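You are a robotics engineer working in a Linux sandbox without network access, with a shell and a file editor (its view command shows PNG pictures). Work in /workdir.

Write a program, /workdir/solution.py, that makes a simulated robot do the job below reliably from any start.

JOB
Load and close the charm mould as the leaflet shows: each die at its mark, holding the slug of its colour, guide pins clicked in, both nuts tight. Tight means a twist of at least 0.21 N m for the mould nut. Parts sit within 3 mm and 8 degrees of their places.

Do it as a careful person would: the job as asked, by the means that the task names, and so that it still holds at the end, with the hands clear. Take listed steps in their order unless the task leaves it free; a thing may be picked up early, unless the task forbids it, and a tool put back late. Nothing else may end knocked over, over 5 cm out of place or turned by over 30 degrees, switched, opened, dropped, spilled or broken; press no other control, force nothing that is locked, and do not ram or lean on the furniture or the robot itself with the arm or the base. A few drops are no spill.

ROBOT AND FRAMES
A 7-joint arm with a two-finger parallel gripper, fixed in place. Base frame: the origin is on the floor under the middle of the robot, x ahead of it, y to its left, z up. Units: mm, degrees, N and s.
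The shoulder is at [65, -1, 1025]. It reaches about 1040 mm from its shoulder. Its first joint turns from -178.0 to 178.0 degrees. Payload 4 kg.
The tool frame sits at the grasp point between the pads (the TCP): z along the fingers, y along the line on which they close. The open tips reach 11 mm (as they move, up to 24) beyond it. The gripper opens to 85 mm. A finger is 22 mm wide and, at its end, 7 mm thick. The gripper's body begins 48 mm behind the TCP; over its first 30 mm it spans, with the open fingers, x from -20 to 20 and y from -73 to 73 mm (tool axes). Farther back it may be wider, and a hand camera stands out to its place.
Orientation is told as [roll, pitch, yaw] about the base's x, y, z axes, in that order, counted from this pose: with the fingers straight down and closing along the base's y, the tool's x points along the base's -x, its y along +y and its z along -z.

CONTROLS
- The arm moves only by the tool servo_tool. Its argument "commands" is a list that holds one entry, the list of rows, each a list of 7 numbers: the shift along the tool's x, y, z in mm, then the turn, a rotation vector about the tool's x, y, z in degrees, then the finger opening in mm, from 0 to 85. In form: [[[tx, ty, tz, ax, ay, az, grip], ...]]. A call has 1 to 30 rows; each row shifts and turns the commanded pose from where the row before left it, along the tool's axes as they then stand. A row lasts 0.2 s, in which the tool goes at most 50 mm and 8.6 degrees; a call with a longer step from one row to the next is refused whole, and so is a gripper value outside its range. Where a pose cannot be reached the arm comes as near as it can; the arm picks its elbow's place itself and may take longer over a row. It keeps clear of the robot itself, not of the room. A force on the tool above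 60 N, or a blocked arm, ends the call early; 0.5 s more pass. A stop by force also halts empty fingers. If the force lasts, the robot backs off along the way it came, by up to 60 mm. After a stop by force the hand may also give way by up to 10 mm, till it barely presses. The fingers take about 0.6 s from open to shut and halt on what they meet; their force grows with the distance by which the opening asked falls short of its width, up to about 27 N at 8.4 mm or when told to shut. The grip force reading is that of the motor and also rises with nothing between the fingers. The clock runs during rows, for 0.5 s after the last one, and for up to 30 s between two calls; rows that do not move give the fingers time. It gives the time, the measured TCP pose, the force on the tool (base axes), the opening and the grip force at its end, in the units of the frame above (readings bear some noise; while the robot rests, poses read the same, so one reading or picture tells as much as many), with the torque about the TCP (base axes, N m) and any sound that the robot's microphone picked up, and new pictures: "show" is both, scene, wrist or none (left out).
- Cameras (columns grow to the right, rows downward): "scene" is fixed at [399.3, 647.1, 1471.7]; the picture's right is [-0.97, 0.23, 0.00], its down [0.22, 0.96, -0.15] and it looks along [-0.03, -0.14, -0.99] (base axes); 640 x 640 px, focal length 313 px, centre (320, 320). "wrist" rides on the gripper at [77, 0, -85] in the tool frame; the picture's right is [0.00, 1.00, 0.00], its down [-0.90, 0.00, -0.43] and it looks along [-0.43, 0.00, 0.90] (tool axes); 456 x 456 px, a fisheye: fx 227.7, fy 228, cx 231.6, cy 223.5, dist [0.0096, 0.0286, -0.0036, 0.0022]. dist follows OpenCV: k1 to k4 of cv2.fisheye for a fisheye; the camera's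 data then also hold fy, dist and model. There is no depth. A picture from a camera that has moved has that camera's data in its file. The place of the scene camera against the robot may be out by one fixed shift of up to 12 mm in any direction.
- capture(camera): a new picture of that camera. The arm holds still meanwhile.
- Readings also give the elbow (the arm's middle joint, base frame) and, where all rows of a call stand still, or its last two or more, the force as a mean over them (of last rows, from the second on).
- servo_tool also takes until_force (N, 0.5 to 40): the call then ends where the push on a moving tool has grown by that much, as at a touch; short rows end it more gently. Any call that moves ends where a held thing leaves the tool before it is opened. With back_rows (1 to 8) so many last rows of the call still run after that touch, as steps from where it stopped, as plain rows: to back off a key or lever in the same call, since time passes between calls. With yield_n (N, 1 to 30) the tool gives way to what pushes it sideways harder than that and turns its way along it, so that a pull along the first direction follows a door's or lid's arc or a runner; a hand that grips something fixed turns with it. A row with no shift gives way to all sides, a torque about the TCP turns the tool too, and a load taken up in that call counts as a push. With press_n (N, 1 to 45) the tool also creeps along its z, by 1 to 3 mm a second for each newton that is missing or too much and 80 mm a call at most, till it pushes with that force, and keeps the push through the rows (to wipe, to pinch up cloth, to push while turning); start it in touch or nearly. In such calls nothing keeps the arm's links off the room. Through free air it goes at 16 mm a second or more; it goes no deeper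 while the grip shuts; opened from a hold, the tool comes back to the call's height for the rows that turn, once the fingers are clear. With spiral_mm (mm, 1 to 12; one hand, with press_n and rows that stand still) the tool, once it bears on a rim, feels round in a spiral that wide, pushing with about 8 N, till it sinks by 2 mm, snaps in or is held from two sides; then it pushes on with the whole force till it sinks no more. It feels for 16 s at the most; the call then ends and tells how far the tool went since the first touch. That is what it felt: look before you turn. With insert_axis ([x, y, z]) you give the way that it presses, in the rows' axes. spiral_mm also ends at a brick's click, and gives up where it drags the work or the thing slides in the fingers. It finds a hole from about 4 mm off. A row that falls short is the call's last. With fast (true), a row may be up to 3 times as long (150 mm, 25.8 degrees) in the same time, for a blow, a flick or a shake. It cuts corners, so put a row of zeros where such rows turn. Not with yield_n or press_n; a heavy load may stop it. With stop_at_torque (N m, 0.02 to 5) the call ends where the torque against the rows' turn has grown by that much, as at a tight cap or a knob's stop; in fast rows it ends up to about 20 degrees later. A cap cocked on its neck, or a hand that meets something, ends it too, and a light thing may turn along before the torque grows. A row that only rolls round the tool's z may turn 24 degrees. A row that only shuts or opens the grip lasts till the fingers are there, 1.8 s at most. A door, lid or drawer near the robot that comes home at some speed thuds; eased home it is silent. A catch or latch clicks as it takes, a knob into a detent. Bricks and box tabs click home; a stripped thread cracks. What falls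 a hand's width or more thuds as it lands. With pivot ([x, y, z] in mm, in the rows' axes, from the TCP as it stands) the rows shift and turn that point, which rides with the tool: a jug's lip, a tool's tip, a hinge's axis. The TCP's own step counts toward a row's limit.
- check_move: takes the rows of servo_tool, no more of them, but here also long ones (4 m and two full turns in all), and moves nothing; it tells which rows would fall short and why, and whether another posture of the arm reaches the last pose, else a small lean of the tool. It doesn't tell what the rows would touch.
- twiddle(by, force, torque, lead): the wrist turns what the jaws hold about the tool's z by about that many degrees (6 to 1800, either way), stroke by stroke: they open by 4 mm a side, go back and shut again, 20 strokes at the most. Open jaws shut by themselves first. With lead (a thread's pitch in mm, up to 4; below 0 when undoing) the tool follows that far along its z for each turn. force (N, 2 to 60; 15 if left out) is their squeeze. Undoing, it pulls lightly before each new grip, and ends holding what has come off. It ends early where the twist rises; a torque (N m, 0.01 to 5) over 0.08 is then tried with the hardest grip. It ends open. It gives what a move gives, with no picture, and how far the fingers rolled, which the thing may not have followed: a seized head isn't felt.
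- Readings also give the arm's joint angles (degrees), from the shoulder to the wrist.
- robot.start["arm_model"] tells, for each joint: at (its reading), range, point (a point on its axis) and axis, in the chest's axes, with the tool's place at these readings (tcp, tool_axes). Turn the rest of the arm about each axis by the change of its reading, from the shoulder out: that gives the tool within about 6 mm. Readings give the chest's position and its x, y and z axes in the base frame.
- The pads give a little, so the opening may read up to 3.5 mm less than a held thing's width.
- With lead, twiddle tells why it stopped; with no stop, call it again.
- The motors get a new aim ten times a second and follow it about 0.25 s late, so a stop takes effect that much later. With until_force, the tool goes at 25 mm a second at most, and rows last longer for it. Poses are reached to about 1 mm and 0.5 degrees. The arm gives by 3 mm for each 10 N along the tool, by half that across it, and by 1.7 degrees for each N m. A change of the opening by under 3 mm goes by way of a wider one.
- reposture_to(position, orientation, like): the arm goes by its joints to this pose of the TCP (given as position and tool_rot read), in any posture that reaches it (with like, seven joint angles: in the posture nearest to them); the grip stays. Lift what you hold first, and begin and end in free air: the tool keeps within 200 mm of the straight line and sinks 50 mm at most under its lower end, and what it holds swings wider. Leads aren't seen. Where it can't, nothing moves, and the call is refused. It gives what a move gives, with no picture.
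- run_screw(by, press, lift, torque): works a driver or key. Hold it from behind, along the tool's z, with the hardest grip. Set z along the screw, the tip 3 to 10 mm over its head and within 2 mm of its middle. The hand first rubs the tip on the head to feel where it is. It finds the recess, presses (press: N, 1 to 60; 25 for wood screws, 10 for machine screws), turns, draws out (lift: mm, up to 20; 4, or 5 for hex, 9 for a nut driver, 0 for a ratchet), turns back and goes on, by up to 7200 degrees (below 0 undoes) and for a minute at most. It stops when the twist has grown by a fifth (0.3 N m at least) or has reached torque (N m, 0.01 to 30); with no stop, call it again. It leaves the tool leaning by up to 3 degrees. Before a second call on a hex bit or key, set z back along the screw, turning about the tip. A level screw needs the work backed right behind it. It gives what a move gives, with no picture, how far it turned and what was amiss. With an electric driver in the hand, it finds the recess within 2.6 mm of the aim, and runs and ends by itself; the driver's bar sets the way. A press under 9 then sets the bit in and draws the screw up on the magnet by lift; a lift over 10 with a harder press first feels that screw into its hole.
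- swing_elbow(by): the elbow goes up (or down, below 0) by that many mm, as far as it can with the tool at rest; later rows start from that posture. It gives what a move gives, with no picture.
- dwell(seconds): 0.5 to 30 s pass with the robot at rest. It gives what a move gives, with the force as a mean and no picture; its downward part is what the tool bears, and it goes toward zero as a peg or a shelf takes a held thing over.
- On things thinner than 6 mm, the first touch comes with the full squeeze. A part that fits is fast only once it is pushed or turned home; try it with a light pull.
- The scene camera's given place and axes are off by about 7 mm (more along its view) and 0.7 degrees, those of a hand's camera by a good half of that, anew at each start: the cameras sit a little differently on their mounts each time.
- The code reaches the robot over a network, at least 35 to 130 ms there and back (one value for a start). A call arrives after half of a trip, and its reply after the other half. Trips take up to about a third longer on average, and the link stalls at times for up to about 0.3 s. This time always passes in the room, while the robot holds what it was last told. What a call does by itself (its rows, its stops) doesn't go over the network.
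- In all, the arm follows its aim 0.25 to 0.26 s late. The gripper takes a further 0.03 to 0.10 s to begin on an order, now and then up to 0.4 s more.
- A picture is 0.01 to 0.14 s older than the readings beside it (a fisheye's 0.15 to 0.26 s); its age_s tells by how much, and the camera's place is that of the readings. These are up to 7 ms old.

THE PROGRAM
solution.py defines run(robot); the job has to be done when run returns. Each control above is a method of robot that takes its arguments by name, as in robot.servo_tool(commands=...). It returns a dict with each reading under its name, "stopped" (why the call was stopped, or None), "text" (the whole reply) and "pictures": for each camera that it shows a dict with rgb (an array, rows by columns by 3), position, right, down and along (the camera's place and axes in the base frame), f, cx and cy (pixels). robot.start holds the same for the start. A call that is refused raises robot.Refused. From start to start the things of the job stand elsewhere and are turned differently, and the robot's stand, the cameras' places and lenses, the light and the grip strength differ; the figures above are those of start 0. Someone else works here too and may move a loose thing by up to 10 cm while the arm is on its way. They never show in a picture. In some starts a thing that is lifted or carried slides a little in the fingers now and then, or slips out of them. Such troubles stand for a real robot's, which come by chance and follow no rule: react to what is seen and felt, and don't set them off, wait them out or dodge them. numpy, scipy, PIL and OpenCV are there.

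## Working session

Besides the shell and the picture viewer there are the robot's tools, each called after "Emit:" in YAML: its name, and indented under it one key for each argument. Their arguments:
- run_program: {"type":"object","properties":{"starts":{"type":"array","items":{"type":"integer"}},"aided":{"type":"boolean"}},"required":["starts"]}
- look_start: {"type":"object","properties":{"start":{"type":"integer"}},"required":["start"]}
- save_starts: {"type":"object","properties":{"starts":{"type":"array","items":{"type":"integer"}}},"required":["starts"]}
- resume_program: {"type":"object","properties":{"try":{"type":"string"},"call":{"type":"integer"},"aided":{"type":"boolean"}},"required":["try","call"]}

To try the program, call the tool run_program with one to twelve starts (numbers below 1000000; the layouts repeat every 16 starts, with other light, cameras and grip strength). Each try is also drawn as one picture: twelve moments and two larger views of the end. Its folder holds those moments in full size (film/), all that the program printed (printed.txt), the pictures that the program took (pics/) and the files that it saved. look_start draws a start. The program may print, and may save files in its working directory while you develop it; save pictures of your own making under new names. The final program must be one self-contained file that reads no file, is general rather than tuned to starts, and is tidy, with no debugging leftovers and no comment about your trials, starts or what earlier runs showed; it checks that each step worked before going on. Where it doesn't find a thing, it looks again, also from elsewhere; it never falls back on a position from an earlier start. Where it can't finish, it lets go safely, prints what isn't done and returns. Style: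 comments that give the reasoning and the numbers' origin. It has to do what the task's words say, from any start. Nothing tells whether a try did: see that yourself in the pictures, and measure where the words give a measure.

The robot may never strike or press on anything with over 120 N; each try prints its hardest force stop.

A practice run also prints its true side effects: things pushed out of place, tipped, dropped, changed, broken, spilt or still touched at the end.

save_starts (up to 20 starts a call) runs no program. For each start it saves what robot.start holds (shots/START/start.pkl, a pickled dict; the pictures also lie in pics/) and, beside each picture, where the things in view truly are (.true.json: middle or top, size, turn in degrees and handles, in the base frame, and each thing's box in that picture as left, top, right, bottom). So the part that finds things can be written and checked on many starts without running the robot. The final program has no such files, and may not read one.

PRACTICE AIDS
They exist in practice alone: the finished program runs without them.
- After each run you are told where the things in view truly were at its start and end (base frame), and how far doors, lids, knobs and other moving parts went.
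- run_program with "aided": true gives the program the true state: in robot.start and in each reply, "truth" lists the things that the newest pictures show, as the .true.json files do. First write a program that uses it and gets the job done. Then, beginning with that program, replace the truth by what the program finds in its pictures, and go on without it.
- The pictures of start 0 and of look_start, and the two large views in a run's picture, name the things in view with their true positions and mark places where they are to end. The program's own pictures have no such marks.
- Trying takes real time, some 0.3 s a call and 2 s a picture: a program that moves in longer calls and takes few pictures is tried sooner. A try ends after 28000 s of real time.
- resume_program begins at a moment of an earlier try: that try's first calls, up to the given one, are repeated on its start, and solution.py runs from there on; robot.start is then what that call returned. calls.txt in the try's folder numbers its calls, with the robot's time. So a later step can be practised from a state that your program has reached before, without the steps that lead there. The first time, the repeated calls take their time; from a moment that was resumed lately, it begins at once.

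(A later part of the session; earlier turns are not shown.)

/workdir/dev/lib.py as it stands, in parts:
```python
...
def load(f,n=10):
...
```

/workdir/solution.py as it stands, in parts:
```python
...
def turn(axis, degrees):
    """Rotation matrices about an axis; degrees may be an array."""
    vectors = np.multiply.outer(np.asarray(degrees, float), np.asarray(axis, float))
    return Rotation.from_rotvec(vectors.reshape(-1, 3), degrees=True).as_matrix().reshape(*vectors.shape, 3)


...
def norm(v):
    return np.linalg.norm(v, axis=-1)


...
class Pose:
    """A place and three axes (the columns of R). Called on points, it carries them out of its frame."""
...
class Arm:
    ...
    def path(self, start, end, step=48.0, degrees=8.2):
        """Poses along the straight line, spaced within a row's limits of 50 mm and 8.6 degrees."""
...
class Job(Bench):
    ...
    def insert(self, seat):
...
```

```bash
cd /workdir; sed -n 1520,1830p solution.py
```

```text
            on_rim = 0.8 * kind.depth
            if short() > on_rim:
                # A near miss slides in over the chamfers.
                arm.press(5, -UP)
                if short() > on_rim:
                    self.dab(goal.p[2] + on_rim)
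                sink(3.5)
        if kind is not PIN and short() > 2:
            sink(8)
        return short()

    def let_go(self):
        """Opens a little, rises and looks back."""
        arm, thing = self.arm, self.held
        thing.pose, self.held = arm.pose @ self.in_hand, None
        arm.grip(self.held_width + 7)
        return self.look(arm.path(arm.aim, arm.aim + UP * (thing.kind.bite + 30), step=15))

    def insert(self, seat):
        arm, thing = self.arm, self.held
        for _ in range(3):
            goal = self.bring(seat)
            short = self.lower(goal)
            # Once past the rim it is safe to let go: a thing that seems short may just have slid in the jaws.
            if short < min(0.8 * thing.kind.depth, 8):
                if thing.kind is PIN and "snap" not in arm.heard:
                    # The catch takes about 14 N; the pin starts to slide in the pads at about as much.
                    arm.shift(-UP * (max(short, CATCH) + 10), step=2, until_force=16, still=1)
                return self.let_go()
            self.check(arm.shift(UP * (thing.kind.depth + 12 - short), step=6))
        raise Setback(f"the {thing} does not go in")

    def touch(self, top, axes, opening, newtons):
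        """Comes down on a small top with the fingertips' lowest edge, and returns the height at which they stop."""
        arm = self.arm
        edge = axes @ [-11 * np.clip(axes[2, 0] / 0.15, -1, 1), 0, fingertip(opening)]
        arm.grip(opening)
        self.check(arm.settle(Pose(top + UP * 7 - edge, axes)))
        if not arm.shift(-UP * 18, step=3, until_force=3):
            arm.press(newtons, -UP)
        height = arm.pose.p[2] + edge[2]
        # Stretched out, the arm gives by up to 1 mm a newton.
        self.check(arm.move(Pose(top + UP * (7 + newtons) - edge, axes), step=15))
        return height

    def push_home(self, pin, seat):
        """Clicks in a pin that stands on its catch."""
        top = self.base.pose(seat([0, 0, PIN.top]))
        axes = min((hand_axes(yaw, lean) for yaw in range(0, 360, 30) for lean in (0, 22, 33)),
                   key=lambda R: pose_cost(self.arm, self.relief(pin), Pose(top - R[:, 2] * 24, R), hand_points(0)))
        self.check_base(self.travel(Pose(top + UP * 25 - axes[:, 2] * 24, axes), opening=0))
        top = self.base.pose(seat([0, 0, PIN.top + 4]))
        height = self.touch(top, axes, 0, 22)
        if "snap" not in self.arm.heard and abs(height - top[2] + 4) > 1.5:
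            raise Setback("the pin does not click in")
        pin.pose = self.base.pose @ seat
        return self.look()

    def misfit(self, thing, seat):
        """How far the thing is from its seat, sideways and upward, and by how many degrees it tilts."""
        off = (self.base.pose @ seat).inverse @ thing.pose
        return norm(off.p[:2]), off.p[2], min(angle(off.R[:, 2], way) for way in (UP, -UP))

    def confirm(self, thing, seat, views):
        """Makes sure by a picture, or in doubt by three, that the thing sits in its seat."""
        self.check_base(*views)
        for ways in ((), (-110, 110)):
            views += self.views_round(self.base.pose(seat.p), 130, ways)
            # Colour is no help here: a slug stands in a die of its own colour.
            seen = best_fit(thing.kind, None, [self.base.pose @ seat], views, self.things(thing), shift=(0.5, 0.5, 1), tilt=(1, 1, 1))
            aside, above, tilt = self.misfit(seen, seat)
            thing.pose = seen.pose
            if seen.score > thing.kind.sure - 0.2 and aside < 2.5 and abs(above) < 2.8 and tilt < 6:
                thing.seat = seat
                return
        raise Setback(f"the {thing} does not sit in its place")

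    def install(self, kind, colour, x, y):
        seat = Pose((x, y, kind.seat))
        loose = [part for part in self.parts if part.kind is kind and part.colour == colour and not part.seat]
        if not loose:
            if kind is PIN and self.attempt in (2, 5):
                self.shift_plate(1 if self.attempt == 2 else -1)
            raise Setback(f"the {Thing(kind, seat, colour)} is not to be seen")
        thing = min(loose, key=lambda part: self.misfit(part, seat)[0])
        aside, above, tilt = self.misfit(thing, seat)
        self.arm.heard = ""
        if aside < 2.5 and tilt < 6 and above < (CATCH + 2 if kind is PIN else 2.5):
            views = self.view_of(thing.pose.p, UP * 150)
        else:
            seat = self.fetch(thing, seat)
            views = [self.insert(seat)]
        if kind is PIN and "snap" not in self.arm.heard:
            views = [self.push_home(thing, seat)]
        self.confirm(thing, seat, views)

    # ---- the nuts

    def nut_at(self, stud):
        return next((part for part in self.parts if part.kind is NUT and part.seat and norm(part.seat.p[:2] - stud) < 1), None)

    def reach_nut(self, nut, firm=False):
        """Goes to over the nut, turned as in the middle of a stroke, and returns the stroke's grip and yaws."""
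        places = [self.base.pose([*nut.seat.p[:2], z]) for z in (NUT_HOME + 3 if firm else NUT.seat, NUT_HOME - 1)]
        self.spot = places[0]
        if (nut, firm) not in self.strokes:
            self.strokes[nut, firm] = plan_strokes(self.arm, self.relief(nut), places, firm)
        grip, yaws = self.strokes[nut, firm]
        over = Pose(self.base.pose([*nut.seat.p[:2], NUT.seat + 25]), turn(UP, yaws.mean())) @ grip
        self.check_base(self.travel(over, opening=NUT.width + NUT_ROOM))
        return grip, yaws

    def play(self, nut):
        """Feels how far the nut still has to go: the tips come down on the stud, and then astride it on the nut.

        A tip that catches on the stud makes the nut seem high, so a height above the counted one is felt again.
        """
        heights = []
        while len(heights) < 2 and min(heights, default=np.inf) > nut.seat.p[2] + 0.8:
            grip, yaws = self.reach_nut(nut)
            axes = turn(UP, yaws.mean()) @ grip.R
            stud = self.base.pose([*nut.seat.p[:2], STUD_TOP])
            shows = self.touch(stud + UP * 2, axes, 0, 3) - self.touch(stud - UP * 2, axes, 18, 3)
            heights.append(STUD_TOP - shows - NUT.top)
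        if min(heights) < NUT_HOME - 4:
            nut.seat = None
            raise Setback("the nut is not on its stud")
        nut.seat.p[2] = min(heights)
        return nut.seat.p[2] - NUT_HOME

    def wring(self, nut, hold, turned, span, centre):
        """Goes on with a stroke in small steps and reads the twist at rest. Returns how far it came, and whether the nut is tight."""
        arm, lengthwise = self.arm, self.base.pose.R[:, 0]
        twists, narrowest, step = [0.0, 0.0], arm.width, 2.5
        while turned < span:
            turned += step
            self.check_base(self.look([hold(turned)]))
            if not self.grips(NUT.width):
                raise Setback("the nut slid out of the jaws")
            # The loose base slides at about 4.5 N, 113 mm from the stud: a nut that turns it holds more than is asked.
            if angle_about(-UP, lengthwise, self.base.pose.R[:, 0]) > 3:
                self.hard.add(nut)
                return turned, True
            twists.append(arm.twist(centre))
            narrowest, step = min(narrowest, arm.width), 2.5 if twists[-1] > 0.7 * TIGHT else 5
            # The nut's corners prise weak jaws open at about 0.3 N m; then there is no more margin to be had.
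            margin = NOISE / (1 + self.attempt) if arm.width > narrowest + 1.5 else 2.5 * NOISE
            if twists[-1] > 2 * TIGHT or np.convolve(twists, [1 / 3] * 3, "valid").max() > TIGHT + margin:
                return turned, True
        return turned, False

    def screw(self, nut, degrees, firm=True):
        """Turns the nut down by so many degrees (up, below 0). If it gets tight, returns after how many it did."""
        arm = self.arm
        grip, yaws = self.reach_nut(nut, firm)
        way, first = (1, yaws[0]) if degrees > 0 else (-1, yaws[-1])
        centre = self.base.pose(nut.seat.p)
        # An upright hand only rolls, which it may do three times as fast while the nut runs free.
        fast = bool(grip.R[2, 2] < -0.999 and not firm)

        def hold(turned):
            return Pose(centre - UP * way * PITCH * turned / 360, turn(UP, first - way * turned)) @ grip

        def arc(start, end, lift=0):
            # A stop takes effect 0.25 s late; tightening is slow so that the base is not swung round in that time.
            count = int(abs(end - start) / (22.6 if fast else 3.1 if firm and not lift else 7.6)) + 1
            return [hold(turned) + UP * lift for turned in np.linspace(start, end, count + 1)[1:]]

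        def yield_sideways():
            # The arm gives by 0.15 mm a newton; the side force points to the stud's true place.
            centre[:2] += 0.06 * np.array(arm.reply["contact_force"])[:2]

        self.check(arm.move(hold(0) + UP * NUT_LIFT, step=20, still=1))
        done, tight = 0.0, False
        while done < abs(degrees) - 5 and not tight:
            self.check(arm.move(hold(0), until_force=6))
            arm.grip(0)
            if not self.grips(NUT.width):
                raise Setback("the jaws did not close on the nut")
            yield_sideways()
            turned = span = min(np.ptp(yaws), abs(degrees) - done)
            if not arm.follow(arc(0, span), fast=fast, stop_at_torque=TIGHT if way > 0 else 2.0):
                self.check(way > 0 and "torque" in str(arm.reply["stopped"]))
                # A stop tells only of a peak in passing.
                turned = wrap(first - heading((arm.aim @ grip.inverse).R[:, 0]) - 120) + 120
                turned, tight = self.wring(nut, hold, turned, span, centre)
            yield_sideways()
            arm.grip(NUT.width + NUT_ROOM)
            done += turned
            # Going back above the nut, the fingers cannot brush it and undo the stroke.
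            back = arc(turned, 0, NUT_LIFT) if done < abs(degrees) - 5 and not tight else []
            self.check(arm.follow([hold(turned) + UP * NUT_LIFT] + back, fast=fast))
            nut.seat.p[2] = max(nut.seat.p[2] - way * PITCH * turned / 360, NUT_HOME - 1)
            centre[2] = self.base.pose(nut.seat.p)[2]
        self.check(arm.shift(UP * 14))
        return done if tight else None

    def run_down(self, stud):
        """Sets a nut on the stud and spins it down till it almost meets its collar.

        The plate rests only on the slugs, so one nut alone would tip it and lift its other end.
        """
        fresh = not self.nut_at(stud)
        if fresh:
            self.install(NUT, None, *stud)
        nut = self.nut_at(stud)
        play = NUT.seat - NUT_HOME if fresh else self.play(nut)
        for _ in range(4):
            if -0.4 < play < 1.7 or self.screw(nut, 360 * (play - 0.8) / PITCH, firm=False) is not None:
                return
            play = self.play(nut)
        raise Setback("the nut does not run down")

    def tighten(self):
        """Tightens the nuts by turns, a little at a time, till neither gives any more, and feels that the plate is level."""
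        for stud in STUDS:
            if not self.nut_at(stud):
                self.run_down(stud)
        for _ in range(3):
            nuts = sorted(map(self.nut_at, STUDS), key=lambda nut: -nut.seat.p[2])
            firm = 0
            # Every other try begins with the other nut, so that trouble with one does not leave both loose.
            for nut in (nuts * 10)[self.attempt % 2:]:
                turned = 0 if nut in self.hard else self.screw(nut, 135)
                firm = 0 if turned is None else firm + 1 if turned < 50 else 1
                if firm == 2:
                    break
            else:
                raise Setback("the nuts do not get tight")
            plays = {nut: self.play(nut) for nut in nuts}
            low, high = sorted(plays, key=plays.get)
            if plays[high] < 2.0:
                return
            self.hard.clear()
            # The plate has rocked about an outer slug, whose distances from the studs are about as 1 to 5.
            for nut, back in ((high, 0.6), (low, plays[high] / 5 + 0.5)):
                self.screw(nut, -360 * back / PITCH)
            for nut in (low, high):
                self.run_down(nut.seat.p[:2])
        raise Setback("the plate does not get level")

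    # ---- the whole

    def free_hand(self):
        """Puts back what is held, and lifts the hand clear of all that stands on the table."""
        arm = self.arm
        arm.aim = arm.pose
        if self.held and arm.width > 4:
            self.held_width = arm.width
            self.put_down(self.origin)
        self.held = None
        if arm.width > arm.opening + 4:
            arm.grip(arm.width + 9)
        lowest = arm.pose(hand_points(round(arm.width)))[:, 2].min()
        arm.shift(UP * max(self.table + 100 - lowest, 1), step=20)

    def persist(self, step, *arguments):
        """Does a step; after a setback it frees the hand, looks the table over and tries again."""
        self.tried = []
        for self.attempt in range(TRIES):
            try:
                if self.attempt:
                    self.free_hand()
                    self.take_stock(self.attempt - 1)
                    self.strokes = {}
                return step(*arguments)
            except (Setback, self.arm.robot.Refused) as setback:
                print(f"Setback: {setback}.")
        raise Setback("no try worked")

    def steps(self):
        """The leaflet's steps in their order."""
        pockets = list(zip(self.base.marks, POCKETS))
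        steps = [(f"the {colour} {kind.name}", self.install, kind, colour, x, 0) for kind in (DIE, SLUG) for colour, x in pockets]
        for kind, places in ((PIN, PIN_HOLES), (PLATE, [(0, 0)]), (COLLAR, STUDS)):
            steps += [(f"a {kind.name}", self.install, kind, None, *place) for place in places]
        return steps + [("a nut", self.run_down, stud) for stud in STUDS] + [("tightening the nuts", self.tighten)]

    def work(self):
        for aside in (0, -12, 12, -30):
            try:
                self.survey(aside)
                break
            except Setback as setback:
                print(f"Setback: {setback}.")
        else:
            print("Nothing is done: the mould and its parts were not found.")
            return
        steps = self.steps()
        try:
            while steps:
                self.persist(*steps[0][1:])
                steps.pop(0)
        except Setback:
            print("Not done:", ", ".join(step[0] for step in steps) + ".")
        try:
            self.free_hand()
            self.withdraw()
        except (Setback, self.arm.robot.Refused):
            self.arm.grip(self.arm.width + 10)


def run(robot):
    Job(robot).work()
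```

Emit:
run_program:
  starts: [148,151,152,154,158,159]

```text
start 148: the program ran to its end; ended at 1047 s after 683 calls; force stops 0; side effects: none; picture: runs/025_start148/film.png
truly, at the start (base frame, mm): mould base middle [143.0, 578.0, 822.0], turned -62.0 degrees; heart die middle [298.0, 283.0, 800.0], turned -45.0 degrees; plastic slug middle [280.0, 380.0, 796.0], turned -45.0 degrees; star die middle [154.0, 339.0, 791.0], turned -154.0 degrees; plastic slug middle [354.0, 307.0, 796.0], turned -45.0 degrees; flower die middle [344.0, 238.0, 800.0], turned -45.0 degrees; plastic slug middle [252.0, 427.0, 796.0], turned 164.0 degrees; butterfly die middle [210.0, 295.0, 791.0], turned -17.0 degrees; plastic slug middle [317.0, 344.0, 796.0], turned -45.0 degrees; pressure plate middle [378.0, 392.0, 814.0], turned -45.0 degrees; steel collar middle [417.0, 264.0, 794.0], turned 172.0 degrees; steel collar middle [454.0, 202.0, 794.0], turned -85.0 degrees; guide pin middle [520.0, 265.0, 817.0], turned -45.0 degrees; mould nut middle [297.0, 182.0, 785.0], turned 18.0 degrees; guide pin middle [481.0, 226.0, 817.0], turned -45.0 degrees; mould nut middle [421.0, 163.0, 794.0], turned 31.0 degrees
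truly, at the end (base frame, mm): mould base middle [143.0, 577.0, 822.0], turned -63.0 degrees; pressure plate middle [143.0, 578.0, 844.0], turned -63.0 degrees; guide pin middle [174.0, 472.0, 824.0], turned -47.0 degrees; mould nut middle [209.0, 485.0, 852.0], turned -13.0 degrees; mould parts board middle [368.0, 318.0, 791.0], turned -45.0 degrees; heart charm middle [417.0, 574.0, 785.0], turned -45.0 degrees; baking paper middle [616.0, 416.0, 782.0]; baking paper middle [638.0, 436.0, 782.0]; baking paper middle [651.0, 421.0, 781.0]; marbled plastic slab middle [631.0, 476.0, 783.0], turned -45.0 degrees; rose charm middle [389.0, 623.0, 785.0], turned -45.0 degrees; star charm middle [445.0, 617.0, 784.0], turned -45.0 degrees; silicone spatula middle [542.0, 573.0, 783.0], turned -46.0 degrees; baking paper middle [668.0, 436.0, 781.0]

start 151: the program ran to its end; ended at 1106 s after 590 calls; force stops 0; side effects: none; picture: runs/025_start151/film.png
truly, at the start (base frame, mm): mould base middle [224.0, 672.0, 822.0], turned -131.0 degrees; heart die middle [347.0, 320.0, 797.0], turned -105.0 degrees; plastic slug middle [351.0, 451.0, 796.0], turned -45.0 degrees; star die middle [224.0, 458.0, 796.0], turned -57.0 degrees; plastic slug middle [424.0, 378.0, 796.0], turned -45.0 degrees; flower die middle [414.0, 308.0, 800.0], turned -45.0 degrees; plastic slug middle [299.0, 496.0, 796.0], turned -59.0 degrees; butterfly die middle [298.0, 369.0, 797.0], turned 128.0 degrees; plastic slug middle [387.0, 415.0, 796.0], turned -45.0 degrees; pressure plate middle [449.0, 463.0, 814.0], turned -45.0 degrees; steel collar middle [636.0, 354.0, 785.0], turned -149.0 degrees; steel collar middle [390.0, 246.0, 785.0], turned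 -159.0 degrees; guide pin middle [590.0, 336.0, 817.0], turned -45.0 degrees; mould nut middle [461.0, 267.0, 794.0], turned -45.0 degrees; guide pin middle [551.0, 297.0, 817.0], turned -45.0 degrees; mould nut middle [443.0, 214.0, 785.0], turned -166.0 degrees
truly, at the end (base frame, mm): mould base middle [226.0, 670.0, 822.0], turned -132.0 degrees; pressure plate middle [226.0, 670.0, 844.0], turned -132.0 degrees; steel collar middle [164.0, 575.0, 841.0], turned -158.0 degrees; guide pin middle [313.0, 737.0, 825.0], turned -44.0 degrees; mould nut middle [288.0, 765.0, 854.0], turned -87.0 degrees; guide pin middle [139.0, 604.0, 824.0], turned -40.0 degrees; mould nut middle [164.0, 576.0, 852.0], turned 158.0 degrees; mould parts board middle [438.0, 389.0, 791.0], turned -45.0 degrees; heart charm middle [488.0, 645.0, 785.0], turned -45.0 degrees; baking paper middle [686.0, 487.0, 782.0]; baking paper middle [708.0, 507.0, 782.0]; rose charm middle [460.0, 694.0, 785.0], turned -45.0 degrees; baking paper middle [721.0, 492.0, 781.0]; marbled plastic slab middle [702.0, 547.0, 783.0], turned -45.0 degrees; star charm middle [515.0, 688.0, 784.0], turned -45.0 degrees; silicone spatula middle [612.0, 644.0, 783.0], turned -46.0 degrees
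Setback: the yellow die is not where it was.
Setback: the plate slipped out.

start 152: the program ran to its end; ended at 928 s after 481 calls; force stops 0; side effects: none; picture: runs/025_start152/film.png
truly, at the start (base frame, mm): mould base middle [236.0, 516.0, 822.0], turned 44.0 degrees; heart die middle [447.0, 190.0, 800.0], turned 144.0 degrees; plastic slug middle [410.0, 318.0, 796.0], turned 116.0 degrees; star die middle [368.0, 299.0, 800.0], turned 33.0 degrees; plastic slug middle [492.0, 226.0, 796.0], turned 101.0 degrees; flower die middle [467.0, 127.0, 797.0], turned 68.0 degrees; plastic slug middle [385.0, 347.0, 796.0], turned -45.0 degrees; butterfly die middle [380.0, 182.0, 791.0], turned -46.0 degrees; plastic slug middle [458.0, 273.0, 796.0], turned -45.0 degrees; pressure plate middle [520.0, 322.0, 814.0], turned -45.0 degrees; steel collar middle [283.0, 308.0, 785.0], turned -103.0 degrees; steel collar middle [499.0, 94.0, 785.0], turned 126.0 degrees; guide pin middle [661.0, 195.0, 817.0], turned -45.0 degrees; mould nut middle [532.0, 126.0, 794.0], turned -45.0 degrees; guide pin middle [622.0, 156.0, 817.0], turned -45.0 degrees; mould nut middle [542.0, 60.0, 791.0], turned -24.0 degrees
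truly, at the end (base frame, mm): mould base middle [236.0, 516.0, 822.0], turned 44.0 degrees; heart die middle [185.0, 466.0, 807.0], turned 45.0 degrees; star die middle [220.0, 500.0, 807.0], turned 44.0 degrees; flower die middle [254.0, 533.0, 807.0], turned 44.0 degrees; butterfly die middle [288.0, 567.0, 807.0], turned -46.0 degrees; pressure plate middle [237.0, 517.0, 844.0], turned -136.0 degrees; steel collar middle [168.0, 426.0, 842.0], turned -113.0 degrees; steel collar middle [304.0, 607.0, 841.0], turned 74.0 degrees; guide pin middle [328.0, 577.0, 824.0], turned -48.0 degrees; mould nut middle [168.0, 426.0, 852.0], turned -87.0 degrees; guide pin middle [145.0, 455.0, 824.0], turned -44.0 degrees; mould nut middle [305.0, 607.0, 852.0], turned -86.0 degrees; mould parts board middle [509.0, 248.0, 791.0], turned -45.0 degrees; heart charm middle [559.0, 504.0, 785.0], turned -45.0 degrees; baking paper middle [757.0, 346.0, 782.0]; baking paper middle [779.0, 365.0, 782.0]
Setback: the red die slipped out.

start 154: the program ran to its end; ended at 952 s after 500 calls; force stops 0; side effects: none; picture: runs/025_start154/film.png
truly, at the start (base frame, mm): mould base middle [169.0, 569.0, 822.0], turned 29.0 degrees; heart die middle [445.0, 213.0, 800.0], turned 173.0 degrees; plastic slug middle [386.0, 345.0, 796.0], turned -45.0 degrees; star die middle [298.0, 279.0, 791.0], turned -165.0 degrees; plastic slug middle [460.0, 272.0, 796.0], turned -45.0 degrees; flower die middle [464.0, 107.0, 791.0], turned 158.0 degrees; plastic slug middle [349.0, 382.0, 796.0], turned -45.0 degrees; butterfly die middle [362.0, 240.0, 798.0], turned 68.0 degrees; plastic slug middle [423.0, 308.0, 796.0], turned -45.0 degrees;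 pressure plate middle [484.0, 357.0, 814.0], turned -45.0 degrees; steel collar middle [280.0, 418.0, 785.0], turned 101.0 degrees; steel collar middle [650.0, 270.0, 785.0], turned 26.0 degrees; guide pin middle [626.0, 230.0, 817.0], turned -45.0 degrees; mould nut middle [496.0, 161.0, 794.0], turned -45.0 degrees; guide pin middle [587.0, 191.0, 817.0], turned -45.0 degrees; mould nut middle [537.0, 120.0, 794.0], turned -45.0 degrees
truly, at the end (base frame, mm): mould base middle [169.0, 569.0, 822.0], turned 29.0 degrees; heart die middle [106.0, 535.0, 807.0], turned 119.0 degrees; star die middle [148.0, 558.0, 807.0], turned -152.0 degrees; flower die middle [190.0, 581.0, 807.0], turned 118.0 degrees; butterfly die middle [232.0, 604.0, 807.0], turned -151.0 degrees; pressure plate middle [170.0, 569.0, 844.0], turned 29.0 degrees; steel collar middle [79.0, 501.0, 842.0], turned 95.0 degrees; steel collar middle [258.0, 639.0, 841.0], turned 22.0 degrees; guide pin middle [273.0, 604.0, 824.0], turned -46.0 degrees; mould nut middle [79.0, 501.0, 852.0], turned -87.0 degrees; guide pin middle [64.0, 535.0, 824.0], turned -170.0 degrees; mould parts board middle [474.0, 283.0, 791.0], turned -45.0 degrees; heart charm middle [523.0, 539.0, 785.0], turned -45.0 degrees; baking paper middle [722.0, 381.0, 782.0]; baking paper middle [744.0, 400.0, 782.0]; baking paper middle [757.0, 386.0, 781.0]
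Setback: the pin slipped out.

start 158: the program ran to its end; ended at 1021 s after 524 calls; force stops 0; side effects: none; picture: runs/025_start158/film.png
truly, at the start (base frame, mm): mould base middle [236.0, 504.0, 822.0], turned -100.0 degrees; heart die middle [454.0, 233.0, 800.0], turned -120.0 degrees; plastic slug middle [398.0, 348.0, 796.0], turned -44.0 degrees; star die middle [314.0, 360.0, 800.0], turned 121.0 degrees; plastic slug middle [473.0, 276.0, 796.0], turned -44.0 degrees; flower die middle [412.0, 176.0, 791.0], turned -134.0 degrees; plastic slug middle [361.0, 384.0, 796.0], turned -44.0 degrees; butterfly die middle [356.0, 219.0, 791.0], turned 159.0 degrees; plastic slug middle [436.0, 312.0, 796.0], turned -44.0 degrees; pressure plate middle [496.0, 362.0, 814.0], turned -44.0 degrees; steel collar middle [545.0, 207.0, 794.0], turned 100.0 degrees; steel collar middle [585.0, 154.0, 794.0], turned -119.0 degrees; guide pin middle [640.0, 238.0, 817.0], turned -44.0 degrees; mould nut middle [512.0, 166.0, 794.0], turned -44.0 degrees; guide pin middle [602.0, 198.0, 817.0], turned -44.0 degrees; mould nut middle [470.0, 112.0, 785.0], turned 124.0 degrees
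truly, at the end (base frame, mm): mould base middle [235.0, 503.0, 822.0], turned -100.0 degrees; pressure plate middle [236.0, 504.0, 844.0], turned -100.0 degrees; steel collar middle [238.0, 617.0, 842.0], turned 103.0 degrees; steel collar middle [233.0, 390.0, 841.0], turned -124.0 degrees; guide pin middle [273.0, 606.0, 824.0], turned -54.0 degrees; mould nut middle [238.0, 617.0, 852.0], turned -81.0 degrees; guide pin middle [196.0, 401.0, 824.0], turned -36.0 degrees; mould nut middle [232.0, 390.0, 852.0], turned 78.0 degrees; mould parts board middle [487.0, 288.0, 791.0], turned -44.0 degrees; baking paper middle [722.0, 381.0, 782.0]; heart charm middle [523.0, 539.0, 785.0], turned -45.0 degrees; baking paper middle [744.0, 400.0, 782.0]; baking paper middle [757.0, 386.0, 781.0]; marbled plastic slab middle [737.0, 441.0, 783.0], turned -45.0 degrees; rose charm middle [495.0, 587.0, 785.0], turned -45.0 degrees; star charm middle [551.0, 582.0, 784.0], turned -45.0 degrees
Setback: the arm was stopped: stopped in row 1: the force on the tool changed by as much as was asked; the commanded pose now lies on the row's line, as far along as the tool got.
Setback: the arm was stopped: stopped in row 1: the force on the tool changed by as much as was asked; the commanded pose now lies on the row's line, as far along as the tool got.

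start 159: the program ran to its end; ended at 1716 s after 771 calls; force stops 0; side effects: none; picture: runs/025_start159/film.png
truly, at the start (base frame, mm): mould base middle [243.0, 579.0, 822.0], turned -131.0 degrees; heart die middle [369.0, 283.0, 800.0], turned -45.0 degrees; plastic slug middle [370.0, 385.0, 796.0], turned -60.0 degrees; star die middle [228.0, 399.0, 791.0], turned -44.0 degrees; plastic slug middle [424.0, 307.0, 796.0], turned -45.0 degrees; flower die middle [414.0, 238.0, 800.0], turned -45.0 degrees; plastic slug middle [314.0, 417.0, 796.0], turned -45.0 degrees; butterfly die middle [310.0, 312.0, 800.0], turned -132.0 degrees; plastic slug middle [387.0, 344.0, 796.0], turned -45.0 degrees; pressure plate middle [449.0, 393.0, 814.0], turned -45.0 degrees; steel collar middle [461.0, 270.0, 794.0], turned -45.0 degrees; steel collar middle [551.0, 279.0, 794.0], turned 127.0 degrees; guide pin middle [590.0, 265.0, 817.0], turned -45.0 degrees; mould nut middle [398.0, 162.0, 785.0], turned 39.0 degrees; guide pin middle [551.0, 226.0, 817.0], turned -45.0 degrees; mould nut middle [454.0, 113.0, 785.0], turned -115.0 degrees
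truly, at the end (base frame, mm): mould base middle [246.0, 576.0, 822.0], turned -134.0 degrees; pressure plate middle [246.0, 576.0, 844.0], turned 45.0 degrees; steel collar middle [312.0, 667.0, 843.0], turned -37.0 degrees; steel collar middle [180.0, 483.0, 841.0], turned 112.0 degrees; guide pin middle [156.0, 513.0, 824.0], turned 26.0 degrees; mould nut middle [312.0, 668.0, 854.0], turned -16.0 degrees; guide pin middle [336.0, 639.0, 825.0], turned -45.0 degrees; mould nut middle [180.0, 484.0, 852.0], turned -160.0 degrees; mould parts board middle [438.0, 318.0, 791.0], turned -45.0 degrees; heart charm middle [491.0, 578.0, 785.0], turned -45.0 degrees; baking paper middle [686.0, 416.0, 782.0]; baking paper middle [708.0, 436.0, 782.0]; baking paper middle [721.0, 422.0, 781.0]; marbled plastic slab middle [702.0, 476.0, 783.0], turned -45.0 degrees; rose charm middle [460.0, 623.0, 785.0], turned -45.0 degrees; star charm middle [515.0, 617.0, 784.0], turned -45.0 degrees
Setback: the green die slipped out.
Setback: the green slug slipped out.
Setback: the pin slipped out.
Setback: the pin slipped out.
Setback: the jaws did not close on the pin.
Setback: there was no room to grip the pin.
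Setback: the pin is not to be seen.
Setback: the pin is not to be seen.
Setback: the pin slipped out.
```

```bash
cd /workdir; head -c 1500 runs/025_start148/calls.txt; echo; grep -n -i "snap\|click\|thud\|crack" runs/025_start148/calls.txt | head; ls runs/025_start148/film
```

```text
1 0.8 s servo_tool
2 2.9 s servo_tool
3 4.3 s servo_tool
4 5.7 s servo_tool
5 8.2 s servo_tool
6 11.0 s servo_tool
7 13.9 s servo_tool
8 16.2 s reposture_to
9 19.6 s servo_tool
10 24.9 s servo_tool
11 28.2 s servo_tool
12 31.5 s servo_tool
13 34.2 s servo_tool
14 38.7 s servo_tool
15 42.5 s servo_tool
16 45.5 s reposture_to
17 48.1 s servo_tool
18 51.4 s servo_tool
19 70.0 s servo_tool
20 71.2 s servo_tool
21 72.2 s servo_tool
22 73.6 s servo_tool
23 75.1 s servo_tool
24 76.2 s servo_tool
25 77.0 s servo_tool
26 81.2 s servo_tool
27 83.5 s servo_tool
28 84.5 s servo_tool
29 85.5 s servo_tool
30 87.2 s servo_tool
31 88.2 s servo_tool
32 89.7 s servo_tool
33 91.1 s servo_tool
34 94.0 s servo_tool
35 95.2 s servo_tool
36 96.2 s servo_tool
37 97.7 s servo_tool
38 98.7 s servo_tool
39 99.8 s servo_tool
40 100.6 s servo_tool
41 103.2 s servo_tool
42 104.2 s servo_tool
43 105.1 s servo_tool
44 106.8 s servo_tool
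45 107.8 s servo_tool
46 109.3 s servo_tool
47 112.9 s servo_tool
48 114.1 s servo_tool
49 115.0 s servo_tool
50 116.5 s servo_tool
51 117.9 s servo_tool
52 119.1 s servo_tool
53 119.9 s servo_tool
54 123.5 s servo_tool
55 124.5 s servo_tool
56 125.4 s servo_tool
57 127.0 s servo_tool
58 128.0 s servo_tool
59 129.6 s servo_tool
60 132.3 s servo_tool
61 133.5 s servo_tool
62 134.5 s servo_tool
63 136.0 s servo_tool
64 137.4 s servo_tool
65 138.6 s servo_tool
66 139.4 s servo_tool
67 141.9 s servo_tool
68 143.8 s servo_tool
69 144.8 s servo_tool
70 145.8 s servo_tool
71 147.3 
00_0s.png
01_39s.png
02_87s.png
03_125s.png
04_175s.png
05_245s.png
06_347s.png
07_478s.png
08_654s.png
09_768s.png
10_902s.png
11_1047s.png
```

View /workdir/runs/025_start148/film.png

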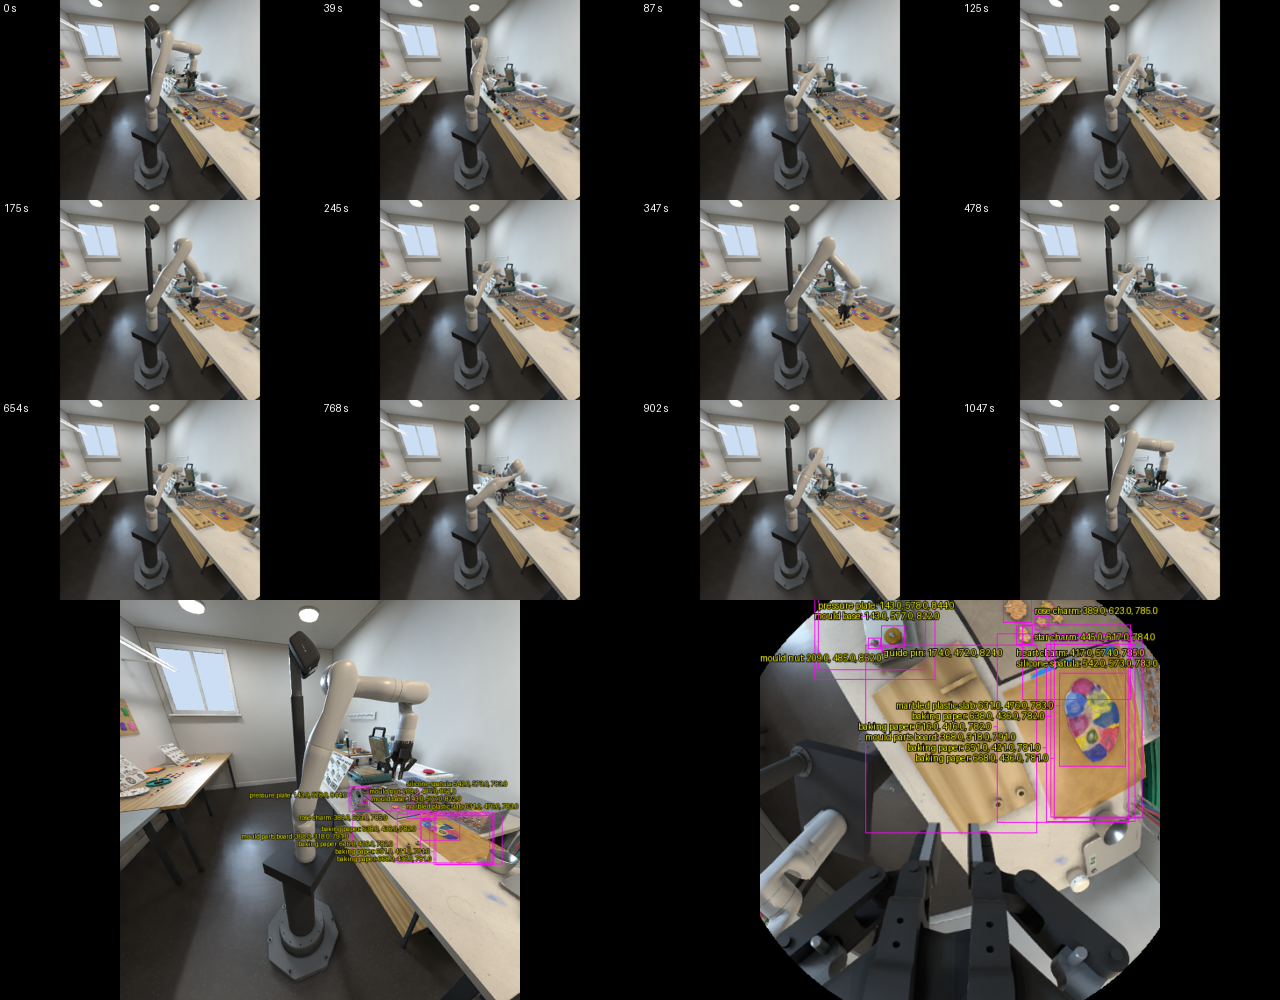

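```bash
cd /workdir; cat runs/025_start148/pics/$(ls runs/025_start148/pics | grep wrist.json | sed -n 20p); cat > dev/verify.py <<'EOF'
import sys,glob,json,cv2,numpy as np
sys.path.insert(0,'/workdir')
import solution as S
def cam(f):
    j=json.load(open(f[:-4]+'.json')); return j
def proj(j,P):
    R=np.array([j['right'],j['down'],j['along']]).T
    q=(P-np.array(j['position']))@R
    a=np.hypot(q[...,0],q[...,1])+1e-9; t=np.arctan2(a,q[...,2])
    return q[...,:2]*(t*np.polyval(np.r_[j['dist'][::-1],1],t**2)/a)[...,None]*[j['f'],j['fy']]+[j['cx'],j['cy']]
def loaded(run):
    """last picture with large patches of all four colours near the middle, camera low"""
    fs=sorted(glob.glob(run+'/pics/*_wrist.png'),key=lambda f:int(f.split('/')[-1].split('_')[0]))
    return fs
if __name__=='__main__':
    out=[]
    for spec in sys.argv[2:]:
        run,x,y,yaw=spec.split(',');x,y,yaw=float(x),float(y),float(yaw)
        B=S.Pose((x,y,805.4),S.turn(S.UP,yaw))
        best=None
        for f in loaded('runs/'+run):
            j=cam(f)
            if 'dist' not in j: continue
            rgb=cv2.imread(f)[...,::-1].astype(np.float32)/255
            uv=proj(j,B([(px,0,20) for px in S.POCKETS]))
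            if uv.min()<5 or uv.max()>450 or np.linalg.norm(np.array(j['position'])-B.p)>330: continue
            hsv=cv2.cvtColor(rgb,cv2.COLOR_RGB2HSV)
            s=[hsv[int(v)-2:int(v)+3,int(u)-2:int(u)+3,1].mean() for u,v in uv]
            v=[hsv[int(v)-2:int(v)+3,int(u)-2:int(u)+3,2].mean() for u,v in uv]
            if sum((a>0.4)&(b>0.2) for a,b in zip(s,v))>=4: best=f
        print(run,best)
        if best:
            im=cv2.imread(best); cv2.putText(im,run+' '+best.split('/')[-1][:3],(4,450),0,.5,(0,255,255),1); out.append(im)
    while len(out)%3: out.append(np.zeros_like(out[0]))
    cv2.imwrite(sys.argv[1],np.vstack([np.hstack(out[i:i+3]) for i in range(0,len(out),3)]))
EOF
python3 dev/verify.py /tmp/v25.png 025_start148,143,578,-62 025_start151,224,672,-131 025_start152,236,516,44 025_start154,169,569,29 025_start158,236,504,-100 025_start159,243,579,-131
```

```text
{"position": [75.4, 712.3, 955.9], "right": [0.8876, 0.4604, 0.0068], "down": [0.4143, -0.8049, 0.4248], "along": [0.2011, -0.3742, -0.9052], "f": 227.7, "cx": 231.6, "cy": 223.5, "fy": 228.0, "dist": [0.0096, 0.0286, -0.0036, 0.0022], "model": "fisheye", "age_s": 0.182}025_start148 runs/025_start148/pics/202_wrist.png
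025_start151 runs/025_start151/pics/226_wrist.png
025_start152 runs/025_start152/pics/217_wrist.png
025_start154 runs/025_start154/pics/212_wrist.png
025_start158 runs/025_start158/pics/188_wrist.png
025_start159 runs/025_start159/pics/436_wrist.png
```

View /tmp/v25.png

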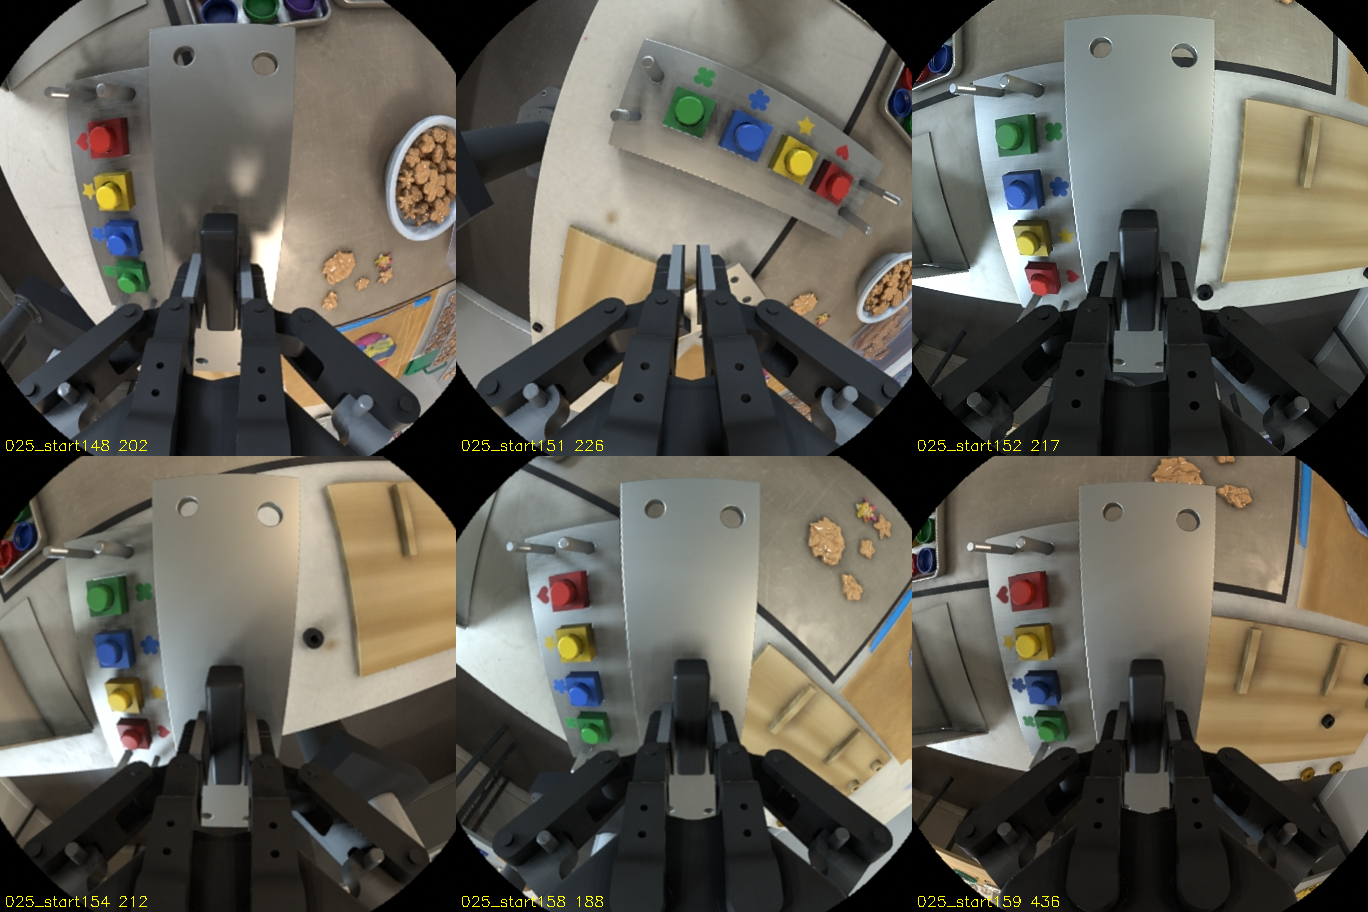

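```bash
cd /workdir; md5sum solution.py runs/02[45]_start*/solution.py; for d in runs/024_start*; do echo == $d; cat $d/printed.txt; done; ls shots | head -40
```

```text
876b5d8903396fcaeafbabcb515692cb  solution.py
876b5d8903396fcaeafbabcb515692cb  runs/024_start146/solution.py
876b5d8903396fcaeafbabcb515692cb  runs/024_start149/solution.py
876b5d8903396fcaeafbabcb515692cb  runs/024_start155/solution.py
876b5d8903396fcaeafbabcb515692cb  runs/024_start157/solution.py
876b5d8903396fcaeafbabcb515692cb  runs/024_start166/solution.py
876b5d8903396fcaeafbabcb515692cb  runs/024_start172/solution.py
876b5d8903396fcaeafbabcb515692cb  runs/025_start148/solution.py
876b5d8903396fcaeafbabcb515692cb  runs/025_start151/solution.py
876b5d8903396fcaeafbabcb515692cb  runs/025_start152/solution.py
876b5d8903396fcaeafbabcb515692cb  runs/025_start154/solution.py
876b5d8903396fcaeafbabcb515692cb  runs/025_start158/solution.py
876b5d8903396fcaeafbabcb515692cb  runs/025_start159/solution.py
== runs/024_start146
== runs/024_start149
Setback: the arm was stopped: stopped in row 2: the force on the tool changed by as much as was asked; the commanded pose now lies on the row's line, as far along as the tool got.
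== runs/024_start155
Setback: the jaws did not close on the blue slug.
== runs/024_start157
Setback: the blue slug is not where it was.
Setback: the collar does not sit in its place.
== runs/024_start166
Setback: the arm was stopped: stopped in row 1: the force on the tool changed by as much as was asked; the commanded pose now lies on the row's line, as far along as the tool got.
Setback: the collar had to be set aside first.
Setback: the collar had to be set aside first.
== runs/024_start172
0
1
10
11
12
13
14
15
2
3
4
5
6
7
8
9
```

```bash
cd /workdir; cat > /tmp/specs.py <<'EOF'
import glob,json,sys
for run in sys.argv[1:]:
    n=int(run.split('start')[1])%16
    got=None
    for f in glob.glob(f'/workdir/shots/{n}/**/*.true.json',recursive=True):
        t=json.load(open(f)); t=t if isinstance(t,list) else t.get('things',t)
        for th in t:
            if 'mould base' in json.dumps(th): got=th
    print(run,got,file=sys.stderr)
EOF
python3 /tmp/specs.py 024_start146 024_start149 024_start155 024_start157 024_start166 024_start172
```

```text
024_start146 {'name': 'mould base', 'centre': [205.0, 693.0, 822.0], 'size': [260.0, 96.0, 84.0], 'yaw': -136.0, 'tilt': 0, 'foot_top_z': [780.0, 863.0], 'box': [188, 378, 248, 419]}
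024_start149 {'name': 'mould base', 'centre': [127.0, 692.0, 822.0], 'size': [260.0, 96.0, 84.0], 'yaw': -141.0, 'tilt': 0, 'foot_top_z': [780.0, 863.0], 'box': [370, 331, 439, 450]}
024_start155 {'name': 'mould base', 'centre': [162.0, 503.0, 822.0], 'size': [260.0, 96.0, 84.0], 'yaw': -157.0, 'tilt': 0, 'foot_top_z': [780.0, 863.0], 'box': [331, 328, 429, 451]}
024_start157 {'name': 'mould base', 'centre': [268.0, 649.0, 822.0], 'size': [260.0, 96.0, 84.0], 'yaw': -134.0, 'tilt': 0, 'foot_top_z': [780.0, 865.0], 'box': [226, 249, 287, 289]}
024_start166 {'name': 'mould base', 'centre': [286.0, 619.0, 822.0], 'size': [260.0, 96.0, 84.0], 'yaw': 11.0, 'tilt': 0, 'foot_top_z': [780.0, 865.0], 'box': [265, 243, 323, 272]}
024_start172 {'name': 'mould base', 'centre': [320.0, 569.0, 822.0], 'size': [260.0, 96.0, 84.0], 'yaw': 30.0, 'tilt': 0, 'foot_top_z': [780.0, 865.0], 'box': [224, 401, 348, 482]}
```

```bash
cd /workdir; A="024_start146,205,693,-136 024_start149,127,692,-141 024_start155,162,503,-157 024_start157,268,649,-134 024_start166,286,619,11 024_start172,320,569,30"
python3 dev/verify.py /tmp/v24.png $A
```

```text
024_start146 runs/024_start146/pics/196_wrist.png
024_start149 runs/024_start149/pics/206_wrist.png
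024_start155 runs/024_start155/pics/196_wrist.png
024_start157 runs/024_start157/pics/203_wrist.png
024_start166 runs/024_start166/pics/213_wrist.png
024_start172 runs/024_start172/pics/188_wrist.png
```

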